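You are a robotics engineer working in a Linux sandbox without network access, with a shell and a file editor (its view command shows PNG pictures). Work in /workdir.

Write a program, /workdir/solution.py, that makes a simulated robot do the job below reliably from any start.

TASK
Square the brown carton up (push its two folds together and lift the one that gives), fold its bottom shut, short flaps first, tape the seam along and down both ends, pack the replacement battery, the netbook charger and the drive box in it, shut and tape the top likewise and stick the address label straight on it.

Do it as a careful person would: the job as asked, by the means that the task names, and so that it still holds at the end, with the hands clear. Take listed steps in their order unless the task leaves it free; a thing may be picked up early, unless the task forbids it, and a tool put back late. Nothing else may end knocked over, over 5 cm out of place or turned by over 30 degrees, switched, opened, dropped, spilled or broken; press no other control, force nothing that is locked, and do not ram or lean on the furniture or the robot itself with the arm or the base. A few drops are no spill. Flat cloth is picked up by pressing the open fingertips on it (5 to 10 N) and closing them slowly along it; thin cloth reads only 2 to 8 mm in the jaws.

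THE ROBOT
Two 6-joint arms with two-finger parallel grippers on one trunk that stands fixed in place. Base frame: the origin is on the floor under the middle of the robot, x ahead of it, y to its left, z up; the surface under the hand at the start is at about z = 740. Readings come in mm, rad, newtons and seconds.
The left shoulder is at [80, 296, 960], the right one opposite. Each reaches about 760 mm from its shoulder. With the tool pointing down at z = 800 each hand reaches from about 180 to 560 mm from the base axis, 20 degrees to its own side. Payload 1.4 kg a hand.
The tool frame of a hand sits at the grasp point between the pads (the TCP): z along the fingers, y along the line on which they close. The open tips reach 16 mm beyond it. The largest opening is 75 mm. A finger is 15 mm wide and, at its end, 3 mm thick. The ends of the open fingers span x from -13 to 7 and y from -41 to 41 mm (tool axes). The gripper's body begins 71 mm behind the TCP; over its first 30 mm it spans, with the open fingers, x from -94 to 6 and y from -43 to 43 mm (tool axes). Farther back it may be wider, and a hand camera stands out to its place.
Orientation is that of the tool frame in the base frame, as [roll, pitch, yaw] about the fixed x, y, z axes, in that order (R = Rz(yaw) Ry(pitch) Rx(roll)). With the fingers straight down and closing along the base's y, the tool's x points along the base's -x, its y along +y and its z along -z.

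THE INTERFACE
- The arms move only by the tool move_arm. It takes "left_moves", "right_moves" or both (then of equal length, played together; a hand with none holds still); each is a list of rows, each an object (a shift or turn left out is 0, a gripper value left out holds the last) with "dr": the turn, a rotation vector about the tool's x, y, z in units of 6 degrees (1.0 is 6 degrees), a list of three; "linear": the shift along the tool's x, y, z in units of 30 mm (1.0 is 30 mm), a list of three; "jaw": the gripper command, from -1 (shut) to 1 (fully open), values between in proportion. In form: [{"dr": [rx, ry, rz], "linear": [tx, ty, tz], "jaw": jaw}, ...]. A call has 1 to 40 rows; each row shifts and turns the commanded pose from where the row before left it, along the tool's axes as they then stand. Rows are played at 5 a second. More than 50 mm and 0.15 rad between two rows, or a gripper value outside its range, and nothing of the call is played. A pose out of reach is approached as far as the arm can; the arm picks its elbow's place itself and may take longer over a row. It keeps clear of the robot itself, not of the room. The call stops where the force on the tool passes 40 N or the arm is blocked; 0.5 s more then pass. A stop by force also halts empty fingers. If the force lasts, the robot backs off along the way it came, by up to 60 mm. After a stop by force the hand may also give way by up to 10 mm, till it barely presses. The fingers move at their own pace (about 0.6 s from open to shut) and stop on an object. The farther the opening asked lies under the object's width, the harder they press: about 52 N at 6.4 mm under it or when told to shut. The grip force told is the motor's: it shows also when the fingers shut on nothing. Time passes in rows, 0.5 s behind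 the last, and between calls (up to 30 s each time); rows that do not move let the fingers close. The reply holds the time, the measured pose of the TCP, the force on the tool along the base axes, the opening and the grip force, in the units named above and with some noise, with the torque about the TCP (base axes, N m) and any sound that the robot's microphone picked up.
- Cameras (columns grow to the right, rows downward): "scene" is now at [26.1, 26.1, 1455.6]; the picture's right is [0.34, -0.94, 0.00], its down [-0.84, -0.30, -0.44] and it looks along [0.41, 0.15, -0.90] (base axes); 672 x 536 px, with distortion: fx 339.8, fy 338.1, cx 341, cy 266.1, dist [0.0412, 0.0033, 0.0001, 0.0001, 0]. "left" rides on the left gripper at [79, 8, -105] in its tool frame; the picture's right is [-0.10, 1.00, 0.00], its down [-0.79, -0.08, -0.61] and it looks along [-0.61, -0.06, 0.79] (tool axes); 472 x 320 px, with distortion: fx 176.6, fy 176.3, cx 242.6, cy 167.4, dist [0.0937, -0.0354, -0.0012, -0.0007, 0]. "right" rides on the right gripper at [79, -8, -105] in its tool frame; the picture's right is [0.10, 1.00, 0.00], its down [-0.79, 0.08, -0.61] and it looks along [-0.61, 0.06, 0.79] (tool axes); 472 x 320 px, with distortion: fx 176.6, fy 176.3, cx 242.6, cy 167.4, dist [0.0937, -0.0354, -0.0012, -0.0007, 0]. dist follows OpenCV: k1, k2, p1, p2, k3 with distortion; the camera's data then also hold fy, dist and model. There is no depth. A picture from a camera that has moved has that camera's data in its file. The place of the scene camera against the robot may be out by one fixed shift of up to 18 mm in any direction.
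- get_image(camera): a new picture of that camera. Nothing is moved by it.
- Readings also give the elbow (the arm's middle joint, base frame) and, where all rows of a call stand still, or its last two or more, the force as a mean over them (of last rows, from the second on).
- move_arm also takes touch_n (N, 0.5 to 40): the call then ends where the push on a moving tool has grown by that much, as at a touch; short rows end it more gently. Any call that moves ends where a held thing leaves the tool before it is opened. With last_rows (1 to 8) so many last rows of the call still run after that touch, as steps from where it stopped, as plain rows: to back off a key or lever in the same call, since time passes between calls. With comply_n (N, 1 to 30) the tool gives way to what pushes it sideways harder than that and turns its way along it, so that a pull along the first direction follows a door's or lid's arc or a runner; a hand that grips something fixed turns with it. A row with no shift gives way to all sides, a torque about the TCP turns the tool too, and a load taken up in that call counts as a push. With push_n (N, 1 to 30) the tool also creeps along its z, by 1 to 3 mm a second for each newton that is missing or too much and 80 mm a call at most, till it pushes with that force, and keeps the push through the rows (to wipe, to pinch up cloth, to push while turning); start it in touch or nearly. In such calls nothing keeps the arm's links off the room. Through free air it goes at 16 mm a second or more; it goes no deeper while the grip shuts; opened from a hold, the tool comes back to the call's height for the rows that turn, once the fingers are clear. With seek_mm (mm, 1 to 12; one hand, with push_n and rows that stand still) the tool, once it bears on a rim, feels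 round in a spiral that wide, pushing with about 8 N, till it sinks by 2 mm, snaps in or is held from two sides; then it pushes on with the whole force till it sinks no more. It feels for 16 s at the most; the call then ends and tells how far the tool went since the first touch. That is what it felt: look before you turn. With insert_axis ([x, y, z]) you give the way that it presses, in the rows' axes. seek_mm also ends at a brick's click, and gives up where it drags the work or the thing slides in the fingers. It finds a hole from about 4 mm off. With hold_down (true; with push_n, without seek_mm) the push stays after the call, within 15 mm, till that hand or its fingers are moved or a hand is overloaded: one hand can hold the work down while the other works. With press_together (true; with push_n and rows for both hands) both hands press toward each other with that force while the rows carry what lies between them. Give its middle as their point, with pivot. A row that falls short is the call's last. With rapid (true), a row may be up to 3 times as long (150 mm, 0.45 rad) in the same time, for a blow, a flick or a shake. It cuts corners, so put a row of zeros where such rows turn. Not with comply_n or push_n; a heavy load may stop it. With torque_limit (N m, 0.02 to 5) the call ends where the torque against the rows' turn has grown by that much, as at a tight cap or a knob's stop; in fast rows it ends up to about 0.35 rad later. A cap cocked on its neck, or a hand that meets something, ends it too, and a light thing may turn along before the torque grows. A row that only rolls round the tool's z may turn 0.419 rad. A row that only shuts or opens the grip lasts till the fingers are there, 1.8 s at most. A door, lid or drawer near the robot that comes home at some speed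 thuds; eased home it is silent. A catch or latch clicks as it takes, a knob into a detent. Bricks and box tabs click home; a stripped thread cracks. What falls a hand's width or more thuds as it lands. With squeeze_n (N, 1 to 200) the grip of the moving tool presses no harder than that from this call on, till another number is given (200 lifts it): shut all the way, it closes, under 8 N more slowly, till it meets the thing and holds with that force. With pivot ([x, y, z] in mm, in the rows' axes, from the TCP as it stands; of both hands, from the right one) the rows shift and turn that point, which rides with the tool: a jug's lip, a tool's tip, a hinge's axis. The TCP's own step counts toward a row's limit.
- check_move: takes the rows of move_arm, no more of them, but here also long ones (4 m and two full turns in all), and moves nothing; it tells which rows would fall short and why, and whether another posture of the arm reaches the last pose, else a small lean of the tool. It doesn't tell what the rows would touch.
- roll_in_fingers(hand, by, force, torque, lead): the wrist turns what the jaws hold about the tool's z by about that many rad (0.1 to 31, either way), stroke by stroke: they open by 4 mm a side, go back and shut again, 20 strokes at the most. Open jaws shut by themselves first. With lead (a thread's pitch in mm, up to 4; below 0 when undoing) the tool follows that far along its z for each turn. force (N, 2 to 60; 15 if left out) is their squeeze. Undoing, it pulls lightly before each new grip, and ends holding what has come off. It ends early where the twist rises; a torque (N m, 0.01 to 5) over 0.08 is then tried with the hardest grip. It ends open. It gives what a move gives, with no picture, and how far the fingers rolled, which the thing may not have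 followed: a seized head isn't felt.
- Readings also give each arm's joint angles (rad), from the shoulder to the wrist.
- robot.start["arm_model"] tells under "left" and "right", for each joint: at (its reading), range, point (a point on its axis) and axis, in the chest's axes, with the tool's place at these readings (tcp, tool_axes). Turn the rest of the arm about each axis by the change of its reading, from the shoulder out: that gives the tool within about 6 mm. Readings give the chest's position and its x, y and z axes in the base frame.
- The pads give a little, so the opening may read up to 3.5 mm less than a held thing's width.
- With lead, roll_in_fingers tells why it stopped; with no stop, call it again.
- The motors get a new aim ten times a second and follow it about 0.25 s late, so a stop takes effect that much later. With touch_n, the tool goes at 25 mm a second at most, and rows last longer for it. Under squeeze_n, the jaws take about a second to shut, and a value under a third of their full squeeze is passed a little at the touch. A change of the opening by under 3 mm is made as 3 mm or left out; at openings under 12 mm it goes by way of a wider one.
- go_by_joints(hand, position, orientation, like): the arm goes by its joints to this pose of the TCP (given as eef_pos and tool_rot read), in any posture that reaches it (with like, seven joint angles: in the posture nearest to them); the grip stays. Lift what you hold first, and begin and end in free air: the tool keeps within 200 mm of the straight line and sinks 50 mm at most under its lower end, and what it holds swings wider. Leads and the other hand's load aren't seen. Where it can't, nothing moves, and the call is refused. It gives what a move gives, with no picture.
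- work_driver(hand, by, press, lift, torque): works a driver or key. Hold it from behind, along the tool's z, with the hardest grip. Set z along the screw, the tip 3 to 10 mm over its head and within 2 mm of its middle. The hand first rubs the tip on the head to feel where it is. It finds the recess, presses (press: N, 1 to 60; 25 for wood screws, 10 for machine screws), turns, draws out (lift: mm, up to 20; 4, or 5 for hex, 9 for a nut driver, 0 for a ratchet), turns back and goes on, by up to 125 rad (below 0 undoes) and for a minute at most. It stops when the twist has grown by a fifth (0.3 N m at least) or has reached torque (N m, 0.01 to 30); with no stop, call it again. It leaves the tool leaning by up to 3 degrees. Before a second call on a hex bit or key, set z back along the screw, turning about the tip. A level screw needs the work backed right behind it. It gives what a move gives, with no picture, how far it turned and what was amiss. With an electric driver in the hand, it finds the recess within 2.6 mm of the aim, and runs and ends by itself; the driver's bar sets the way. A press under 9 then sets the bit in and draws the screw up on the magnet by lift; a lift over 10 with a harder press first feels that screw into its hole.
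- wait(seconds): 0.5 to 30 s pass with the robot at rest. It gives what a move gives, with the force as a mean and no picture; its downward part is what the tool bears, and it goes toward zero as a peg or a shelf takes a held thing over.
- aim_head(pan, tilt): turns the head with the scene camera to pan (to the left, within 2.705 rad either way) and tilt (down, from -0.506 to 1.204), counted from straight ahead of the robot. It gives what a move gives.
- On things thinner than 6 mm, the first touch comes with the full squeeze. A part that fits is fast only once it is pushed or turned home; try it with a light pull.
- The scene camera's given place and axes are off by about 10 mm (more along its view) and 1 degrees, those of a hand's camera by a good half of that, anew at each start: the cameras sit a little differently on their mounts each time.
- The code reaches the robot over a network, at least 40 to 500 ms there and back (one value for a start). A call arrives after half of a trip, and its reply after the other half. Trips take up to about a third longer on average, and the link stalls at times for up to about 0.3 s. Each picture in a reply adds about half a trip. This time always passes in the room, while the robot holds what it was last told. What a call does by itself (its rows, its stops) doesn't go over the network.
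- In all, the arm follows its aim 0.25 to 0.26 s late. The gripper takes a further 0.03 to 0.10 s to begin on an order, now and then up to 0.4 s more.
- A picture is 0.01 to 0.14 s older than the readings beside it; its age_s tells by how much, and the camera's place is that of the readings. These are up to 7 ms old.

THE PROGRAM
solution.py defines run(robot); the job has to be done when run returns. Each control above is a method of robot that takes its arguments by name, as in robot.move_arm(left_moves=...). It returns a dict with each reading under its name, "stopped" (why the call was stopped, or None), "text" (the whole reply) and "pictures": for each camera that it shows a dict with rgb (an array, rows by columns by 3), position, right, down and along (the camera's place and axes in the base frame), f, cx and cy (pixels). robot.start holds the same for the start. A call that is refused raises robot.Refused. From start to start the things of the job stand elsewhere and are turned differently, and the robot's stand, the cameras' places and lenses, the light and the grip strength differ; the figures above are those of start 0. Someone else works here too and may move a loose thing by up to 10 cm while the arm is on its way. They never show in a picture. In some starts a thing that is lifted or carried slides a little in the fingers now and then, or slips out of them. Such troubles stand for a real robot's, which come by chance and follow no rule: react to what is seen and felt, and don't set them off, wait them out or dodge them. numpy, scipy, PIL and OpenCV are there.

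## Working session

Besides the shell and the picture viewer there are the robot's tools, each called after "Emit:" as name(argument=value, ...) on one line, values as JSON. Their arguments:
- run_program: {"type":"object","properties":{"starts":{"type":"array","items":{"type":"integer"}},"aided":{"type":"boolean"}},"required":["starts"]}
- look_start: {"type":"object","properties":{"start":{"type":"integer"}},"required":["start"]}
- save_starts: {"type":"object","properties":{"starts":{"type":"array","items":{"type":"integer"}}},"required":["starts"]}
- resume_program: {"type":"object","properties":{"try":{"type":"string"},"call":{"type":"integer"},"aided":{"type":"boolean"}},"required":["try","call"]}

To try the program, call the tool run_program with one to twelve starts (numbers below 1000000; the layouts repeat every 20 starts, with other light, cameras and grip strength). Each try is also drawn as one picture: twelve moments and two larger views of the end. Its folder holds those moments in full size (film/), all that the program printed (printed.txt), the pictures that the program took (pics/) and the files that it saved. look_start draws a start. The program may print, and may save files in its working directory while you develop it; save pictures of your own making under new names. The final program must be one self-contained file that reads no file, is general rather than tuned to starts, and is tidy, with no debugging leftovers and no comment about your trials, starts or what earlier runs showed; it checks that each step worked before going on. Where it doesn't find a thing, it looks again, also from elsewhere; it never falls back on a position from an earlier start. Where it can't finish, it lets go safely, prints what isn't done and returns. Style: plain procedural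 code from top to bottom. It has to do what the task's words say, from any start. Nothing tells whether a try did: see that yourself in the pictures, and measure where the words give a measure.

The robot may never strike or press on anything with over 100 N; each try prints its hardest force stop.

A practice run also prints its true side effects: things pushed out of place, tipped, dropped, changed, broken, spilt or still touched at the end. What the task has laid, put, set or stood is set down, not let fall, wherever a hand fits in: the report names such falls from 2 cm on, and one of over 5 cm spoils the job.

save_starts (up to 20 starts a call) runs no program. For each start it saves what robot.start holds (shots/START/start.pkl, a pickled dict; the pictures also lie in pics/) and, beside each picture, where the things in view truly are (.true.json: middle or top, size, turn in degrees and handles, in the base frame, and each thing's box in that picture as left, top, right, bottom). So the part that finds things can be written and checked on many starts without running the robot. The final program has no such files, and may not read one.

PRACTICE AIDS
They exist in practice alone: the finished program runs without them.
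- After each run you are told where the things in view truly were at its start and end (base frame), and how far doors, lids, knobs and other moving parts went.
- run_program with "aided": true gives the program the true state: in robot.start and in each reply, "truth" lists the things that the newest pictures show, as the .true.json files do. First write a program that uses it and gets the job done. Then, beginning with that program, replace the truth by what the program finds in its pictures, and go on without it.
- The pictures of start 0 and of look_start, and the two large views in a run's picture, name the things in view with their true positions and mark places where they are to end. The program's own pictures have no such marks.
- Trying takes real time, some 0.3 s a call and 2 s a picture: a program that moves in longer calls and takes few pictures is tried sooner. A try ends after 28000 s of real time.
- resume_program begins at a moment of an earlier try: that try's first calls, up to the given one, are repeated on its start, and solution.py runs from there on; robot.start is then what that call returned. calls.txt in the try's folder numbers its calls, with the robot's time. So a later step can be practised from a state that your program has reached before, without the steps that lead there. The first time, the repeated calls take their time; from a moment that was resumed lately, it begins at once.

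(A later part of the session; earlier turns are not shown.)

```bash
cd /workdir && cat src/kin.py src/motion.py
```

```text
from types import SimpleNamespace

import cv2
import numpy as np
from scipy.ndimage import maximum_filter1d
from scipy.spatial.transform import Rotation as Rot

# ---------------------------------------------------------------- geometry and the arms' kinematics
# Lengths are in mm. A pose is (position, axes). Most functions also take stacks of their arguments.

X, Y, Z = np.eye(3)
SIDES = ("left", "right")
JOINT_LO = np.array([-2.583, -1.536, 0.035, -1.536, 0.035, -2.059])
JOINT_HI = np.array([3.019, 2.059, 3.054, 1.536, 3.107, 2.059])
TOOL0 = np.array([[0., 0, 1], [0, 1, 0], [-1, 0, 0]])


def vec(*a):
    return np.array(a, float)


def size(v):
    return np.linalg.norm(v, axis=-1)


def unit(v):
    return np.asarray(v, float) / size(v)[..., None]


def turn(axis, deg):
    v = unit(axis) * np.radians(deg)[..., None]
    return Rot.from_rotvec(v.reshape(-1, 3)).as_matrix().reshape(v.shape + (3,))


def rotvec(R):
    return Rot.from_matrix(R).as_rotvec()


def back(R):
    return np.swapaxes(R, -1, -2)


def apply(R, v):
    return (R @ np.asarray(v, float)[..., None])[..., 0]


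def axes_of(*columns):
    return np.stack(np.broadcast_arrays(*columns), -1)


def tool_axes(z, x):
    """Tool orientation with the fingers along z and the camera side as near to x as can be."""
    z = unit(z)
    x = unit(x - z * (x * z).sum(-1, keepdims=True))
    return axes_of(x, np.cross(z, x), z)


def stacked(poses):
    return np.array([p for p, _ in poses]), np.array([R for _, R in poses])


def grid_of(*ranges):
    """Every combination of values from the ranges, one in each row."""
    return np.stack(np.meshgrid(*ranges, indexing="ij"), -1).reshape(-1, len(ranges)).astype(float)


def about(k, angle):
    """Rotation about the k-th axis, by an angle in rad."""
    i, j = (k + 1) % 3, (k + 2) % 3
    R = np.zeros(np.shape(angle) + (3, 3))
    R[..., k, k], R[..., i, i], R[..., j, i] = 1, np.cos(angle), np.sin(angle)
    R[..., j, j], R[..., i, j] = R[..., i, i], -R[..., j, i]
    return R


def wrap(a):
    return (a + np.pi) % (2 * np.pi) - np.pi


def forward(side, q):
    """TCP pose, and a point and the axis of each of the six joints."""
    s, q = 1 if side == "left" else -1, np.moveaxis(q, -1, 0)
    R = about(2, -s * q[0])
    p = vec(60, 300 * s, 960) + 0 * R[..., 0]
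    pts, axes = [p], [-s * R[..., 2]]
    for step, a in ((vec(20, 0, 0), q[1]), (vec(0, 0, 264), q[2] - np.pi / 2), (vec(245, 0, 60), q[3])):
        p, R = p + R @ step, R @ about(1, a)
        pts.append(p)
        axes.append(R[..., 1])
    p = p + R @ vec(74, 0, 0)
    axes.append(s * R[..., 2])
    R = R @ about(2, s * (q[4] - np.pi / 2))
    axes.append(-s * R[..., 0])
    R = R @ about(0, -s * q[5])
    return p + R @ vec(166.3, 0, -44), R @ TOOL0, np.stack(pts + [p, p], -2), np.stack(axes, -2)


def inverse(side, p, R):
    """Joint angles for a TCP pose and their least distance from a limit in rad (negative: out of reach)."""
    s = 1 if side == "left" else -1
    wx, wy, wz = np.moveaxis(p - R @ vec(44, 0, 166.3) - vec(60, 300 * s, 960), -1, 0)
    yaw = np.arctan2(wy, wx)
    H = about(2, -yaw) @ R @ TOOL0.T
    pitch = np.arctan2(-H[..., 2, 0], H[..., 0, 0])
    swing = np.arcsin(np.clip(H[..., 1, 0], -1, 1))
    K = back(about(1, pitch) @ about(2, swing)) @ H
    roll = np.arctan2(K[..., 2, 1], K[..., 1, 1])
    r, h = np.hypot(wx, wy) - 20 - 74 * np.cos(pitch), wz + 74 * np.sin(pitch)
    a, b, d = 264.0, np.hypot(245, 60), np.hypot(r, h)
    bend = np.arccos(np.clip((d * d - a * a - b * b) / (2 * a * b), -1, 1))
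    q2 = np.arctan2(r, h) - np.arctan2(b * np.sin(bend), a + b * np.cos(bend))
    q3 = bend + np.arctan2(60, 245)
    q = np.stack([-s * yaw, q2, q3, wrap(pitch - q2 - q3 + np.pi / 2), np.pi / 2 + s * swing, -s * roll], -1)
    return q, np.minimum(np.minimum(q - JOINT_LO, JOINT_HI - q).min(-1), (a + b - d) / 100)

# ---------------------------------------------------------------- moving the soft arms

STICTION = np.radians([0.35, 1.15, 0.95, 1.2, 0.95, 0.9])    # how far a joint's aim must lead it
LAG = vec(0, 0, 0, 1.1, 1.1, 1.1)                            # the wrist trails by this many rows
STIFFNESS = vec(80, 80, 80, 10, 10, 10)                      # N m / rad
FLEX = np.radians([0, 0.03, 0, 0.8, 0.8, 0.8])               # rad / N m, not seen by the readings

TIP = vec(0, 0, 16)                                          # between the fingertips, in the tool's axes

bot = SimpleNamespace(robot=None, reply=None, arms={}, scene_cal=np.zeros(6), table=None)


class Trouble(Exception):
    """A step of the job did not work."""


def call(name, **args):
    reply = getattr(bot.robot, name)(**args)
    take_readings(reply)
    return reply


def take_readings(reply):
    if "left_eef_pos" not in reply:
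        return
    bot.reply = reply
    for arm in bot.arms.values():
        p = np.array(reply[arm.side + "_eef_pos"])
        R = Rot.from_euler("xyz", reply[arm.side + "_tool_rot"]).as_matrix()
        told = np.array(reply[arm.side + "_joint angles"])[[0, 1, 3, 4, 5, 6]]
        solved = inverse(arm.side, p, R)[0]
        arm.q = (told + solved) / 2 if np.abs(told - solved).max() < 0.006 else told
        arm.width = reply[arm.side + "_gripper_width"]
        arm.force = np.array(reply[arm.side + "_ft_force"])


def connect(robot):
    bot.robot = robot
    bot.arms = {side: SimpleNamespace(side=side, bias=np.zeros(6), drive=np.zeros(6), cal=np.zeros(15),
                                      load=None, holds=(), push=np.zeros(3), point=TIP, jaw=75.0) for side in SIDES}
    take_readings(robot.start)
    for arm in bot.arms.values():
        arm.aim = forward(arm.side, arm.q)[:2]
        arm.goal = pose_of(arm)
    return bot.arms["left"], bot.arms["right"]


def joint_torques(arm, q, force, at):
    """Torques that a force at a tool point puts on the joints."""
    p, R, pts, axes = forward(arm.side, q)
    return (np.cross((p + R @ at)[..., None, :] - pts, force) * axes).sum(-1) / 1000


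def outer_torques(arm, q, push):
    """Torques on the joints from what the hand carries and from what it pushes on."""
    torques = joint_torques(arm, q, -push, arm.point) if push.any() else np.zeros(6)
    return torques + joint_torques(arm, q, -Z * arm.load[0], arm.load[1]) if arm.load else torques


def flex(arm, q, push=None):
    own_weight = joint_torques(arm, q, -Z * 9.0, vec(-38, 0, -110))
    return FLEX * (own_weight + outer_torques(arm, q, arm.push if push is None else push))


def true_pose(side, q, cal):
    p, R = forward(side, q + cal[:6])[:2]
    return p + cal[6:9], R


def pose_of(arm):
    """Where the hand truly is."""
    return true_pose(arm.side, arm.q + flex(arm, arm.q), arm.cal)


def joints_for(arm, p, R, push=None):
    """The readings at which the hand truly has this pose, and their distance from the limits."""
    q, margin = inverse(arm.side, p - arm.cal[6:9], R)
    q = q - arm.cal[:6] - flex(arm, q, push)
    return q, np.minimum(np.where(margin > 0, margin + 0.1, margin), np.minimum(q - JOINT_LO, JOINT_HI - q).min(-1))


def extra_aim(arm, q, push):
    """How far the aim must lie off the joints to bear the load and to push with a force."""
    return -outer_torques(arm, q, push) / STIFFNESS


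def aims_for(arm, path, push):
    """Aim poses, one for each pose of the path, that make up for friction, lag and load."""
    pushes = [arm.push + (push - arm.push) * min(1, (i + 1) / min(4, len(path))) for i in range(len(path))]
    qs = np.array([joints_for(arm, p, R, force)[0] for (p, R), force in zip(path, pushes)])
    drive, last, aims = arm.drive.copy(), arm.q, []
    speed = np.diff(np.vstack([qs[:1], qs, qs[-1:]]), axis=0)
    for i, q in enumerate(qs):
        moving = np.abs(q - last) > 0.0017
        drive = np.where(moving, np.clip(drive + np.sign(q - last), -1, 1), drive)
        drive = np.where(~moving & (np.abs(drive) < 1) & (drive != arm.drive), np.sign(drive - arm.drive), drive)
        last = np.where(moving, q, last)
        q = q + arm.bias + drive * STICTION + LAG * (speed[i] + speed[i + 1]) / 2 + extra_aim(arm, q, pushes[i])
        q = np.clip(q, JOINT_LO + 0.012, JOINT_HI - 0.012)
        q[2] = max(q[2], 0.36)
        aims.append((forward(arm.side, q)[:2], drive))
    return aims


def row_count(a, b):
    return int(max(1, np.ceil(np.linalg.norm(b[0] - a[0]) / 48), np.ceil(np.linalg.norm(rotvec(a[1].T @ b[1])) / 0.145)))


def blend(a, b, u):
    return a[0] + (b[0] - a[0]) * u, a[1] @ Rot.from_rotvec(rotvec(a[1].T @ b[1]) * u).as_matrix()


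def row_between(a, b, jaw):
    return {"linear": (a[1].T @ (b[0] - a[0]) / 30).tolist(),
            "dr": (np.degrees(rotvec(a[1].T @ b[1])) / 6).tolist(), "jaw": float(np.clip(jaw / 37.5 - 1, -1, 1))}


def follow(*moves, learn=True, rest=1, ramp=None, **options):
    """Move hands along paths of true poses, a pose a row. Each move is (arm, path) or (arm, path, push)."""
    n = max(len(m[1]) for m in moves) + rest
    arms = [m[0] for m in moves]
    before = [arm.q for arm in arms]
    plans = []
    for arm, path, *push in moves:
        push = np.array(push[0], float) if push else arm.push
        plans.append(aims_for(arm, list(path) + [path[-1]] * (n - len(path)), push))
        arm.goal, arm.push = path[-1], push
    steps = [[(arm.aim, arm.drive) for arm in arms]]
    for i in range(n):
        last = steps[-1]
        parts = max(row_count(a[0], plan[i][0]) for a, plan in zip(last, plans))
        for k in range(1, parts + 1):
            steps.append([(blend(a[0], plan[i][0], k / parts), plan[i][1]) for a, plan in zip(last, plans)])
    stopped = None
    for first in range(0, len(steps) - 1, 40):
        part = steps[first:first + 41]
        jaws = [[arm.jaw if ramp is None else np.interp(first + i, [-1, len(steps) - 2 - rest], [ramp, arm.jaw])
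                 for i in range(40)] for arm in arms]
        rows = {arm.side + "_moves": [row_between(a[k][0], b[k][0], jaw) for a, b, jaw in zip(part, part[1:], jaws[k])]
                for k, arm in enumerate(arms)}
        reply = call("move_arm", **rows, **options)
        for k, arm in enumerate(arms):
            arm.aim, arm.drive = part[-1][k]
        stopped = reply["stopped"] or next((reply[key] for key in reply if "out of reach" in key), None)
        if stopped:
            for arm in arms:
                arm.aim, arm.drive = forward(arm.side, arm.q)[:2], np.zeros(6)
                arm.goal, arm.bias, arm.push = pose_of(arm), np.zeros(6), np.zeros(3)
            return stopped
    if learn:
        for arm, q0 in zip(arms, before):
            lead = inverse(arm.side, *arm.aim)[0] - arm.q - extra_aim(arm, arm.q, arm.push)
            slid = (arm.q - q0) * arm.drive > 0.002
            arm.bias = np.where(slid, lead - arm.drive * STICTION, np.clip(arm.bias, lead - STICTION, lead + STICTION))
            arm.bias = np.where(~slid & ((joints_for(arm, *arm.goal)[0] - arm.q) * arm.drive > 0.002),
                                lead - arm.drive * STICTION, arm.bias)
    return None


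def eased(n):
    u = np.arange(1, n + 1) / n
    return u * u * (3 - 2 * u) * 0.6 + u * 0.4


def line(a, b, step=20.0):
    """Poses from a to b, about step mm (or step / 300 rad) apart."""
    size = max(np.linalg.norm(b[0] - a[0]), 300 * np.linalg.norm(rotvec(a[1].T @ b[1])))
    return [blend(a, b, u) for u in eased(int(np.ceil(size / step)) + 1)]


def swing(arm, a, b, step=0.07):
    """Poses from a to b with the joints turning evenly."""
    qa, qb = (inverse(arm.side, p - arm.cal[6:9], R)[0] for p, R in (a, b))
    size = max(np.abs(qb - qa).max(), np.linalg.norm(b[0] - a[0]) / 350)
    poses = [forward(arm.side, qa + (qb - qa) * u)[:2] for u in eased(int(np.ceil(size / step)) + 1)]
    return [(p + arm.cal[6:9], R) for p, R in poses]


def miss(arm):
    p, R = pose_of(arm)
    return np.linalg.norm(p - arm.goal[0]) + 60 * np.linalg.norm(rotvec(R.T @ arm.goal[1]))


def settle(*arms, within=2.0):
    """Correct free hands until they are at their goals."""
    for _ in range(4):
        off = [arm for arm in arms if miss(arm) > within]
        if not off:
            break
        follow(*[(arm, [arm.goal]) for arm in off], rest=2)


def go(arm, p, R=None, step=20.0, push=None, **options):
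    path = line(arm.goal, (np.array(p, float), arm.goal[1] if R is None else R), step)
    return follow((arm, path) if push is None else (arm, path, push), **options)


def set_jaw(arm, width, **options):
    arm.jaw = width
    return call("move_arm", **{arm.side + "_moves": [row_between(arm.aim, arm.aim, width)] * 2}, **options)


def felt(arm):
    """The force with which the hand pushes at its working point, from how far its joints lag their aims."""
    lead = inverse(arm.side, *arm.aim)[0] - arm.q - arm.bias - extra_aim(arm, arm.q, np.zeros(3))
    lead = lead - arm.drive * STICTION
    per_newton = np.column_stack([joint_torques(arm, arm.q, e, arm.point) for e in np.eye(3)]) / STIFFNESS[:, None]
    return np.linalg.lstsq(per_newton, lead, rcond=None)[0]
```

```bash
cd /workdir && cat src/things.py src/room.py src/vision.py
```

```text
# ---------------------------------------------------------------- the things of the job
# A thing has a state (x, y, turn in degrees, then any angles of its own) and a model: a list of parts, or a
# function of those angles that gives one. A part is a box with rounded upright edges and a kind of look.

TABLE = 740.0
DARK, WHITE, CARD, RED, BLUE, PAPER, ROLL, UNSEEN = range(8)
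HALF = vec(113, 73, 45.5)       # half the squared carton: along the seam, across it, along its walls
FLAP = 70.0
ITEMS = ("battery", "charger", "drive box")
things = {}


def part(middle, half, kind, bevel=0.5, axes=np.eye(3)):
    return np.array(middle, float), axes, np.array(half, float), kind, bevel


MODELS = {
    "battery": [part((0, 0, 9), (93.5, 22.6, 8.4), DARK, 2)],
    "charger": [part((0, 0, 14), (45.5, 19.5, 12.6), DARK, 4)],
    "drive box": [part((0, 0, 11), (50, 28, 11), BLUE)],
    "feeder": [part((0, 0, 37), (60, 59, 36.2), DARK, 3), part((0, -25.2, 75), (38.4, 57.5, 0.2), WHITE)],
    "gun": [part((35.4, 9, 29.4), (53.4, 53.4, 24.4), ROLL, 53.4), part((35.2, 9.1, 54.4), (37.3, 37.3, 0.5), RED, 37.3),
            part((-89.2, -18, 29.9), (64.6, 10.1, 14.3), RED, 5), part((141, -50.3, 28), (11.7, 11.7, 27.5), DARK, 11.7),
            part((110, -33, 28), (28, 22, 27), UNSEEN, 15), part((-15, -5, 3), (30, 30, 3), UNSEEN, 10)],
    "leaflet": [part((0, -28, 133), (210, 149, 1), PAPER, 0.5, turn(X, 63))],
    "carton": [part((140.8, 0, 6.3), (109.8, 116.2, 5.8), CARD), part((-39.6, 0, 3.7), (70.7, 114.6, 3.5), CARD),
               part((30, 79.5, 12), (2.9, 33, 0.1), DARK), part((30, -80, 12), (2.9, 33, 0.1), DARK)],
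}


def lying(angles):
    """The opened carton on its front wall, with its end walls at an angle to the table."""
    lean = turn(-Y, angles[0])
    up, reach = 143 * lean[:, 0], HALF[2] + FLAP
    return [part(Z * 1.5, (111.5, reach, 1.5), CARD), part(up + Z * 1.5, (111.5, reach, 1.5), CARD)] + [
        part(up / 2 + vec(x, 0, 1.5), (71.5, reach - 3, 1.5), CARD, axes=lean) for x in (-111.5, 111.5)]


def flap_axes(inward, angle):
    """The way a flap points when it is folded in by an angle, and the way it moves on."""
    c, s = np.cos(np.radians(angle)), np.sin(np.radians(angle))
    return Z * c + inward * s, inward * c - Z * s


def hinges(rim):
    """Middle, inward direction and half length of the hinges of the two short and the two long upper flaps."""
    return [(Z * (rim - 4) - way * 111.5, way, 68) for way in (X, -X)] + [(Z * rim - way * 71.5, way, 110) for way in (Y, -Y)]


def standing(state):
    """The carton on end: state is the height of its rim and the angles of its upper flaps."""
    parts = [part(Z * state[0] / 2, (113, 73, state[0] / 2), CARD)]
    for (hinge, inward, half), angle in zip(hinges(state[0]), state[1:]):
        along, onward = flap_axes(inward, angle)
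        parts.append(part(hinge + along * FLAP / 2, (FLAP / 2, half, 1.5), CARD, axes=axes_of(along, np.cross(onward, along), onward)))
    return parts


def new_thing(name, *state, model=None):
    things[name] = SimpleNamespace(name=name, state=vec(*state), model=model or MODELS[name])
    return things[name]


def frame_of(state):
    """The place on the table and the axes that a state stands for."""
    return state[..., :3] * vec(1, 1, 0) + Z * TABLE, about(2, np.radians(state[..., 2]))


def placed(state, pose):
    """A pose that is given in the frame of a state, in the base frame."""
    origin, axes = frame_of(state)
    return origin + apply(axes, pose[0]), axes @ pose[1]


def placed_balls(state, balls):
    origin, axes = frame_of(state)
    return with_radii(origin[..., None, :] + balls[:, :3] @ back(axes), balls[:, 3])


def with_radii(middles, radii):
    return np.concatenate([middles, np.broadcast_to(np.asarray(radii)[:, None], middles.shape[:-1] + (1,))], -1)


def parts_of(thing, state=None):
    state = thing.state if state is None else state
    origin, axes = frame_of(state)
    model = thing.model(state[3:]) if callable(thing.model) else thing.model
    return [(origin + axes @ middle, axes @ own, *rest) for middle, own, *rest in model]


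def balls_of(parts, spacing=28):
    """Points all over the surface of some parts, as balls without a radius."""
    balls = []
    for middle, axes, half, _, bevel in parts:
        grid = np.stack(np.meshgrid(*[np.linspace(-1, 1, int(2 * h / spacing) + 2) for h in half]), -1).reshape(-1, 3)
        grid = grid[np.abs(grid).max(1) == 1] * half
        core = np.clip(grid[:, :2], bevel - half[:2], half[:2] - bevel)
        grid[:, :2] = core + (grid[:, :2] - core) * (bevel / np.maximum(size(grid[:, :2] - core), bevel))[:, None]
        balls.append(np.c_[middle + grid @ axes.T, np.zeros(len(grid))])
    return np.vstack(balls)

# ---------------------------------------------------------------- keeping clear of things

HAND = np.array([(-12, 22, -86, 26), (-12, -22, -86, 26), (-72, 22, -86, 26), (-72, -22, -86, 26), (-44, 0, -125, 36),
                 (20, 0, -128, 10), (48, 0, -124, 10), (86, 0, -114, 21)], float)     # balls: tool x, y, z, radius
FINGER = np.array([(0, 2, 10, 6), (-4, 3, -3, 8), (-10, 5, -20, 12), (-16, 8, -38, 16), (-10, 14, -58, 17),
                   (-40, 10, -60, 15)], float)
CHEST = part((0, 0, 700), (160, 425, 200), UNSEEN)
NECK = part((0, 0, 1200), (45, 45, 300), UNSEEN, 30)
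PARKED = vec(-0.95, 0.0, 1.25, 1.2, np.pi / 2, 0)
NOBODY = np.array([[0, 0, -999, 1.0]])


def body(arm, q, jaw=None, holds=None):
    """Balls that cover the fingers (the first twelve), what they hold, the hand and the arm."""
    p, R, pts, axes = forward(arm.side, q + arm.cal[:6])
    finger = FINGER + vec(0, (arm.jaw if jaw is None else jaw) / 2, 0, 0)
    hand = np.vstack([finger, finger * vec(1, -1, 1, 1), np.reshape(arm.holds if holds is None else holds, (-1, 4)), HAND])
    shoulder, elbow, wrist, knuckle = (pts[..., i, :] for i in (1, 2, 3, 4))
    along = (245 * (wrist - elbow) + 60 * np.cross(axes[..., 2, :], wrist - elbow)) / (245 ** 2 + 60 ** 2)
    links = [knuckle, knuckle + axes[..., 4, :] * (50 if arm.side == "left" else -50), elbow]
    links += [wrist - along * d for d in range(0, 251, 50)] + [elbow + (shoulder - elbow) * u for u in (0.25, 0.5)]
    middles = np.concatenate([p[..., None, :] + hand[:, :3] @ back(R), np.stack(links, -2)], -2) + arm.cal[6:9]
    return with_radii(middles, np.r_[hand[:, 3], 40, 36, 55, [42] * 6, 45, 45])


def corner_gap(a, b):
    return np.where((a > 0) & (b > 0), np.sqrt(a * a + b * b), np.maximum(a, b))


def box_gap(balls, box):
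    """Each ball's distance from a part."""
    x, y, z = np.moveaxis(np.abs((balls[..., :3] - box[0]) @ box[1]) - box[2], -1, 0)
    return corner_gap(corner_gap(x + box[4], y + box[4]) - box[4], z) - balls[..., 3]


def ball_gap(a, b):
    """Each of the balls a's distance from the nearest of the balls b."""
    square = (a[..., :3] ** 2).sum(-1)[..., None] + (b[..., :3] ** 2).sum(-1)[..., None, :] - 2 * a[..., :3] @ back(b[..., :3])
    return (np.sqrt(np.maximum(square, 0)) - b[..., None, :, 3]).min(-1) - a[..., 3]


def thing_gap(balls, thing, state=None):
    return np.min([box_gap(balls, piece) for piece in parts_of(thing, state)], axis=0)


def other(arm):
    return bot.arms["right" if arm.side == "left" else "left"]


def gaps(balls, partner=NOBODY, skip=()):
    """Each ball's distance from the table, the things on it, the trunk and the other arm."""
    gap = np.minimum(np.minimum(box_gap(balls, CHEST), box_gap(balls, NECK)), ball_gap(balls, partner) - 25)
    if "table" not in skip:
        gap = np.minimum(gap, balls[..., 2] - balls[..., 3] - TABLE)
    for thing in things.values():
        if thing.name not in skip:
            gap = np.minimum(gap, thing_gap(balls, thing))
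    return gap


def ease_of(arm, pose, touching=(), partner=None, jaw=None, without=()):
    """How comfortable poses are: the least of their clearance in mm and their joints' room.

    The fingers and what they hold may be at the things named in touching; those named in without don't count."""
    q, margin = joints_for(arm, *pose)
    ease = np.array(np.degrees(margin) * 1.5 - 50 * (margin < 0))
    balls = body(arm, q[margin >= 0], jaw)
    partner = body(other(arm), other(arm).q) if partner is None else partner
    near = 12 + len(arm.holds)
    gap = np.minimum(gaps(balls[:, :near], partner, touching + without).min(-1), gaps(balls[:, near:], partner, without).min(-1))
    ease[margin >= 0] = np.minimum(ease[margin >= 0], gap)
    return ease[()]


def joint_steps(vias, step):
    """Joint angles along straight legs from via to via, about step rad apart."""
    legs = []
    for a, b in zip(vias, vias[1:]):
        length = np.abs((b - a) * vec(1.5, 1.5, 1.2, 1, 1, 0.7)).max()
        legs.append(a + (b - a) * eased(int(np.ceil(length / step)) + 1)[:, None])
    return np.vstack(legs)


def route(arm, goal, want=30.0):
    """Joint angles along a way to the goal angles that keeps clear, or None."""
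    start = joints_for(arm, *arm.goal)[0]
    partner = body(other(arm), other(arm).q)
    ends = [(q, gaps(body(arm, q), partner)) for q in (start, goal)]
    chance, up = np.random.default_rng(0), vec(0, -0.3, -0.1, 0.1, 0, 0)
    lowest = np.maximum(JOINT_LO + 0.1, vec(-9, -9, 0.45, -9, -9, -9))
    least, best = np.inf, None
    for trial in range(600):
        if trial == 0:
            vias = []
        elif trial < 8:
            vias = [(start + goal) / 2 + up * trial / 2] if trial % 2 else [start + up * trial / 3, goal + up * trial / 3]
        elif trial % 3 == 2 and len(best) > 2:
            vias = [q + chance.normal(0, 0.12, 6) for q in best[1:-1]]
        else:
            vias = [start + (goal - start) * u + up * chance.uniform(0, 2) + chance.normal(0, min(0.15 + trial / 400, 0.7), 6)
                    for u in ((0.5,), (0.15, 0.85))[trial % 2]]
        vias = [start] + [np.clip(q, lowest, JOINT_HI - 0.1) for q in vias] + [goal]
        qs = joint_steps(vias, 0.09)
        allowed = np.minimum(*[gap - 3 + 25 * np.abs(qs - q).max(1)[:, None] for q, gap in ends])
        lack = (np.minimum(allowed, want) - gaps(body(arm, qs), partner)).max()
        if lack < least:
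            least, best = lack, vias
        if least <= trial / 25 and least < want - 8:
            return joint_steps(best, 0.085)
    return None


def travel(arm, pose, **options):
    """Take a hand through free air to a pose."""
    goal, margin = joints_for(arm, *pose)
    qs = route(arm, goal) if margin > 0 else None
    if qs is None:
        raise Trouble("the %s arm finds no free way" % arm.side)
    path = list(zip(*true_pose(arm.side, qs + flex(arm, qs), arm.cal)))
    stopped = follow((arm, path, np.zeros(3)), **options)
    if stopped:
        raise Trouble("the %s arm was stopped on its way: %s" % (arm.side, stopped))


def park(*arms):
    for arm in arms:
        if np.abs(arm.q - PARKED).max() > 0.15:
            travel(arm, true_pose(arm.side, PARKED, arm.cal))

# ---------------------------------------------------------------- seeing

# How brightness, green / blue and red / green change from a part of each kind to what lies round it.
CONTRAST = np.array([(1.2, 0.6, 0.6), (-1.3, 0, 0), (0.8, 11, -18), (0.2, 0.6, -2), (0, 1.8, -0.5), (-2.5, 1.5, 0), (0, -1, -4.5)])


def view_from(reply, camera):
    picture = reply["pictures"][camera]
    rgb = cv2.GaussianBlur(picture["rgb"].astype(np.float32), (0, 0), 0.7) + 8
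    view = SimpleNamespace(
        camera=camera, f=vec(picture["f"], picture.get("fy", picture["f"])), c=vec(picture["cx"], picture["cy"]),
        dist=np.array(picture.get("dist", [0.0] * 5)), position=np.array(picture["position"], float),
        axes=Rot.from_matrix(axes_of(picture["right"], picture["down"], picture["along"])).as_matrix(),
        colours=np.dstack([rgb.mean(2), np.log(rgb[..., 1] / rgb[..., 2]), np.log(rgb[..., 0] / rgb[..., 1])]),
        arms={side: (arm.q + flex(arm, arm.q), arm.width) for side, arm in bot.arms.items()}, nudge=np.zeros(6))
    if camera in SIDES:
        p, R = forward(camera, bot.arms[camera].q)[:2]
        view.position, view.axes = (view.position - p) @ R, R.T @ view.axes
    return view


def look(camera):
    call("wait", seconds=0.5)
    return view_from(call("get_image", camera=camera), camera)


def shifted(pose, by):
    return pose[0] + by[:3], Rot.from_rotvec(by[3:]).as_matrix() @ pose[1]


def camera_pose(view):
    if view.camera == "scene":
        return shifted((view.position, view.axes), bot.scene_cal + view.nudge)
    cal = bot.arms[view.camera].cal
    p, R = true_pose(view.camera, view.arms[view.camera][0], cal)
    position, axes = shifted((view.position, view.axes), cal[9:])
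    return shifted((p + R @ position, R @ axes), view.nudge)


def project(view, pose, points):
    d = (points - pose[0]) @ pose[1]
    x, y = np.moveaxis(d[..., :2] / np.maximum(d[..., 2:], 1e-3), -1, 0)
    k1, k2, p1, p2, k3 = view.dist
    r2 = np.minimum(x * x + y * y, 3.0)
    g = 1 + r2 * (k1 + r2 * (k2 + r2 * k3))
    bent = np.stack([x * g + 2 * p1 * x * y + p2 * (r2 + 2 * x * x), y * g + p1 * (r2 + 2 * y * y) + 2 * p2 * x * y], -1)
    return np.where(x[..., None] ** 2 + y[..., None] ** 2 < 4, view.c + view.f * bent, -99)


def sample(image, pixels, blank=0):
    at = pixels.reshape(-1, 2).astype(np.float32)
    padded = np.resize(at, (len(at) // 1000 + 1, 1000, 2))
    values = cv2.remap(image, padded, None, cv2.INTER_LINEAR, borderValue=blank)
    return values.reshape((-1,) + image.shape[2:])[:len(at)].reshape(pixels.shape[:-1] + image.shape[2:])


def hit_distance(eye, rays, box):
    """How far along unit rays a box is met (infinite where it is not)."""
    start, way = (eye - box[0]) @ box[1], rays @ box[1] + 1e-9
    a, b = (-box[2] - start) / way, (box[2] - start) / way
    enter, leave = np.minimum(a, b).max(-1), np.maximum(a, b).min(-1)
    return np.where((enter < leave) & (leave > 0), enter, np.inf)


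def open_pixels(view):
    """1 where the robot itself is not in the picture, else 0."""
    rows, columns = view.colours.shape[:2]
    grid = np.dstack(np.meshgrid(np.arange(1.5, columns, 4), np.arange(1.5, rows, 4)))
    flat = cv2.undistortPoints(((grid - view.c) / view.f).reshape(-1, 1, 2), np.eye(3), view.dist)[:, 0]
    eye, axes = camera_pose(view)
    rays = unit(np.c_[flat, np.ones(len(flat))]) @ axes.T
    balls = np.vstack([body(bot.arms[side], q, width, holds=()) for side, (q, width) in view.arms.items()])
    to = balls[:, :3] - eye
    balls, to = balls[size(to) > balls[:, 3] + 25], to[size(to) > balls[:, 3] + 25]
    clear = (rays @ to.T < np.sqrt(size(to) ** 2 - (balls[:, 3] + 2) ** 2)).all(1) & np.isinf(hit_distance(eye, rays, CHEST))
    mask = cv2.resize(clear.reshape(grid.shape[:2]).astype(np.float32), (columns, rows))
    return cv2.erode(mask, np.ones((7, 7)), borderValue=0)


def silhouette(piece, eye, spacing):
    """Points round a part as it is seen from the eye, with the outward direction at each."""
    middle, axes, half, _, bevel = piece
    a = np.radians(np.arange(5.625, 360, 11.25))
    ring = np.c_[np.cos(a), np.sin(a)] * bevel + np.sign(np.c_[np.cos(a), np.sin(a)]) * (half[:2] - bevel)
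    corners = middle + np.vstack([np.c_[ring, np.full(len(a), z)] for z in (-half[2], half[2])]) @ axes.T
    d = (corners - eye) @ tool_axes(middle - eye, vec(0.6, 0.7, 0.3))
    hull = cv2.convexHull((1000 * d[:, :2] / np.maximum(d[:, 2:], 1)).astype(np.float32), returnPoints=False)[:, 0]
    start, edge = corners[hull], corners[np.roll(hull, -1)] - corners[hull]
    ends = np.cumsum(size(edge))
    at = np.arange(spacing / 2, ends[-1], spacing)
    i = np.searchsorted(ends, at)
    points = start[i] + edge[i] * (1 - (ends[i] - at) / size(edge[i]))[:, None]
    outward = unit(np.cross(edge[i], points - eye))
    return points, outward * np.sign(((points - middle) * outward).sum(1))[:, None]


def outline(parts, eye, spacing, others=()):
    """Visible edge points of a thing's parts: the points, their outward directions and the number of their part."""
    points, outward = zip(*[silhouette(piece, eye, spacing) for piece in parts])
    number = np.repeat(np.arange(len(parts)), [len(p) for p in points])
    points, outward = np.vstack(points), np.vstack(outward)
    kinds, rays = np.array([piece[3] for piece in parts])[number], unit(points + 4 * outward - eye)
    keep = kinds != UNSEEN
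    for k, piece in enumerate(list(parts) + list(others)):
        met = hit_distance(eye, rays, (piece[0], piece[1], piece[2] - piece[4] * vec(0.12, 0.12, 0)))
        keep &= (number == k) | np.isinf(met) | ((met > size(points - eye) - 1) & (kinds != piece[3]))
    return points[keep], outward[keep], number[keep]


def contrast(view, pose, parts, points, outward, number, mask, wood=None):
    """How much the picture looks like an edge at each point, from -1 to 1, and how far the point is in view."""
    narrow = np.array([piece[2][:2].min() for piece in parts])[number, None]
    depth = np.minimum(narrow, 5 + narrow / 14)
    inside, outside = project(view, pose, points - outward * depth), project(view, pose, points + outward * np.maximum(depth, 6))
    inner, outer = sample(view.colours, inside, 1), sample(view.colours, outside, 1)
    weights, seen = CONTRAST[[parts[k][3] for k in number]], sample(mask, inside)
    fits = [np.clip((differ(inner, around) * weights).sum(-1), -1, 1) for around in (outer, outer if wood is None else wood)]
    return (fits[0] + fits[1]) / 2 * seen, seen


def differ(inner, outer):
    change = outer - inner
    change[..., 0] = np.log(np.maximum(outer[..., 0], 1) / np.maximum(inner[..., 0], 1))
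    return change


def wood_colour(view, pose, mask):
    pixels = project(view, pose, np.dstack(np.meshgrid(np.arange(250, 620, 10.0), np.arange(-500, 280, 10.0), TABLE)).reshape(-1, 3))
    pixels = pixels[sample(mask, pixels) > 0.99]
    return np.median(sample(view.colours, pixels), axis=0) if len(pixels) > 600 else None


def other_parts(thing):
    return [piece for t in things.values() if t is not thing for piece in parts_of(t)]


def search(view, thing, xs, ys, yaws):
    """Put the thing at that place within the ranges where the picture fits it best, and tell how well."""
    pose, mask, best = camera_pose(view), open_pixels(view), (-1.0, thing.state)
    for piece in other_parts(thing):
        cv2.fillConvexPoly(mask, project(view, pose, silhouette(piece, pose[0], 5)[0]).round().astype(np.int32), 0)
    wood = wood_colour(view, pose, mask)
    tiles = [np.array_split(np.arange(*span, 5.0), np.ceil((span[1] - span[0]) / 170)) for span in (xs, ys)]
    for tile in [np.dstack(np.meshgrid(x, y, 0.0)).reshape(-1, 3) for x in tiles[0] for y in tiles[1]]:
        middle = tile.mean(0)
        for yaw in yaws:
            parts = parts_of(thing, np.r_[middle[:2], yaw, thing.state[3:]])
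            points, outward, number = outline(parts, pose[0], max(p[2].max() for p in parts) / 5)
            fit, seen = contrast(view, pose, parts, points + (tile - middle)[:, None], outward, number, mask, wood)
            score = fit.sum(1) / np.maximum(seen.sum(1), 0.7 * len(points))
            if score.max() > best[0]:
                best = score.max(), np.r_[tile[score.argmax(), :2], yaw, thing.state[3:]]
    thing.state = best[1]
    return best[0]


def edge_marks(view, thing, mask, reach):
    """Where the picture shows the thing's edges, looking up to reach pixels from where they should be."""
    pose, parts = camera_pose(view), parts_of(thing)
    spacing = 4.5 * size(parts[0][0] - pose[0]) / view.f[0]
    points, outward, number = outline(parts, pose[0], spacing, other_parts(thing))
    seen = sample(mask, project(view, pose, points)) > 0.99
    points, outward, number = points[seen], outward[seen], number[seen]
    pixels = project(view, pose, points)
    along = unit(project(view, pose, points + unit(np.cross(outward, points - pose[0]))) - pixels)
    normal = along[:, ::-1] * vec(1, -1)
    normal *= np.sign(((project(view, pose, points + outward) - pixels) * normal).sum(1))[:, None]
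    offsets = np.arange(-reach - 1, reach + 2)
    profile = sum(sample(view.colours, (pixels + k * along)[:, None] + offsets[:, None] * normal[:, None], 1) for k in (-1.5, 0, 1.5)) / 3
    change = profile[:, 2:] - profile[:, :-2]
    change[..., 0] /= maximum_filter1d(profile[..., 0], 9, axis=1)[:, 1:-1] + 1
    strength = (change * CONTRAST[[parts[k][3] for k in number], None].reshape(-1, 1, 3)).sum(-1)
    peak = np.pad((strength[:, 1:-1] >= strength[:, :-2]) & (strength[:, 1:-1] >= strength[:, 2:]), ((0, 0), (1, 1)))
    k = np.clip((peak * strength * np.exp(-(offsets[1:-1] / reach) ** 2)).argmax(1), 1, 2 * reach - 1)
    before, top, after = (strength[np.arange(len(k)), k + i] for i in (-1, 0, 1))
    shift = k - reach + np.clip((before - after) / np.minimum(2 * (before - 2 * top + after), -1e-6), -1, 1)
    weight = np.clip((top - 0.08) / 0.25, 0, 1) * peak[np.arange(len(k)), k]
    own = np.array([(point - parts[k][0]) @ parts[k][1] for point, k in zip(points, number)]).reshape(-1, 3)
    return SimpleNamespace(own=own, number=number, pixels=pixels + shift[:, None] * normal, normal=normal, weight=weight)


def edge_errors(view, pose, parts, marks):
    middles, axes = (np.array([p[i] for p in parts])[marks.number] for i in (0, 1))
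    return ((project(view, pose, middles + apply(axes, marks.own)) - marks.pixels) * marks.normal).sum(1)


def adjust(views, shown, free, reaches=(6, 4, 3), more=list):
    """Change the free arrays till the edges of the shown things lie where the views have them.

    Each entry of free is (array, expected values, their spread); more gives further errors to make small.
    Tells the share of edges that fit in each view."""
    expected, spread = (np.concatenate([np.broadcast_to(f[i], f[0].shape) for f in free]) for i in (1, 2))

    def errors(x):
        for (array, _, _), values in zip(free, np.split(expected + x * spread, np.cumsum([len(f[0]) for f in free]))):
            array[:] = values
        parts = [parts_of(thing) for thing in shown]
        return [np.concatenate([edge_errors(view, pose, p, m) for p, m in zip(parts, row)])
                for view, pose, row in zip(views, map(camera_pose, views), marks)] + [np.ravel(more())]

    x = (np.concatenate([f[0] for f in free]) - expected) / spread
    for reach in reaches:
        marks = [[edge_marks(view, thing, mask, reach) for thing in shown] for view, mask in zip(views, map(open_pixels, views))]
        weights = [np.concatenate([m.weight for m in row]) for row in marks] + [np.full(np.size(more()), 30.0)]
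        e = np.concatenate(errors(x))
        slope = np.column_stack([(np.concatenate(errors(x + 1e-3 * step)) - e) / 1e-3 for step in np.eye(len(x))])
        change = np.zeros(len(x))
        for scale in np.geomspace(reach, max(0.5, reach / 6), 8):
            w = np.concatenate(weights) / (1 + ((e + slope @ change) / scale) ** 2)
            change = -np.linalg.solve(slope.T @ (slope * w[:, None]) + np.eye(len(x)), slope.T @ (e * w) + x)
        x = x + change
        left = errors(x)
    return [((np.abs(e) < 1) & (w > 0.2)).sum() / max(len(e), 20) for e, w in zip(left[:-1], weights)]
```

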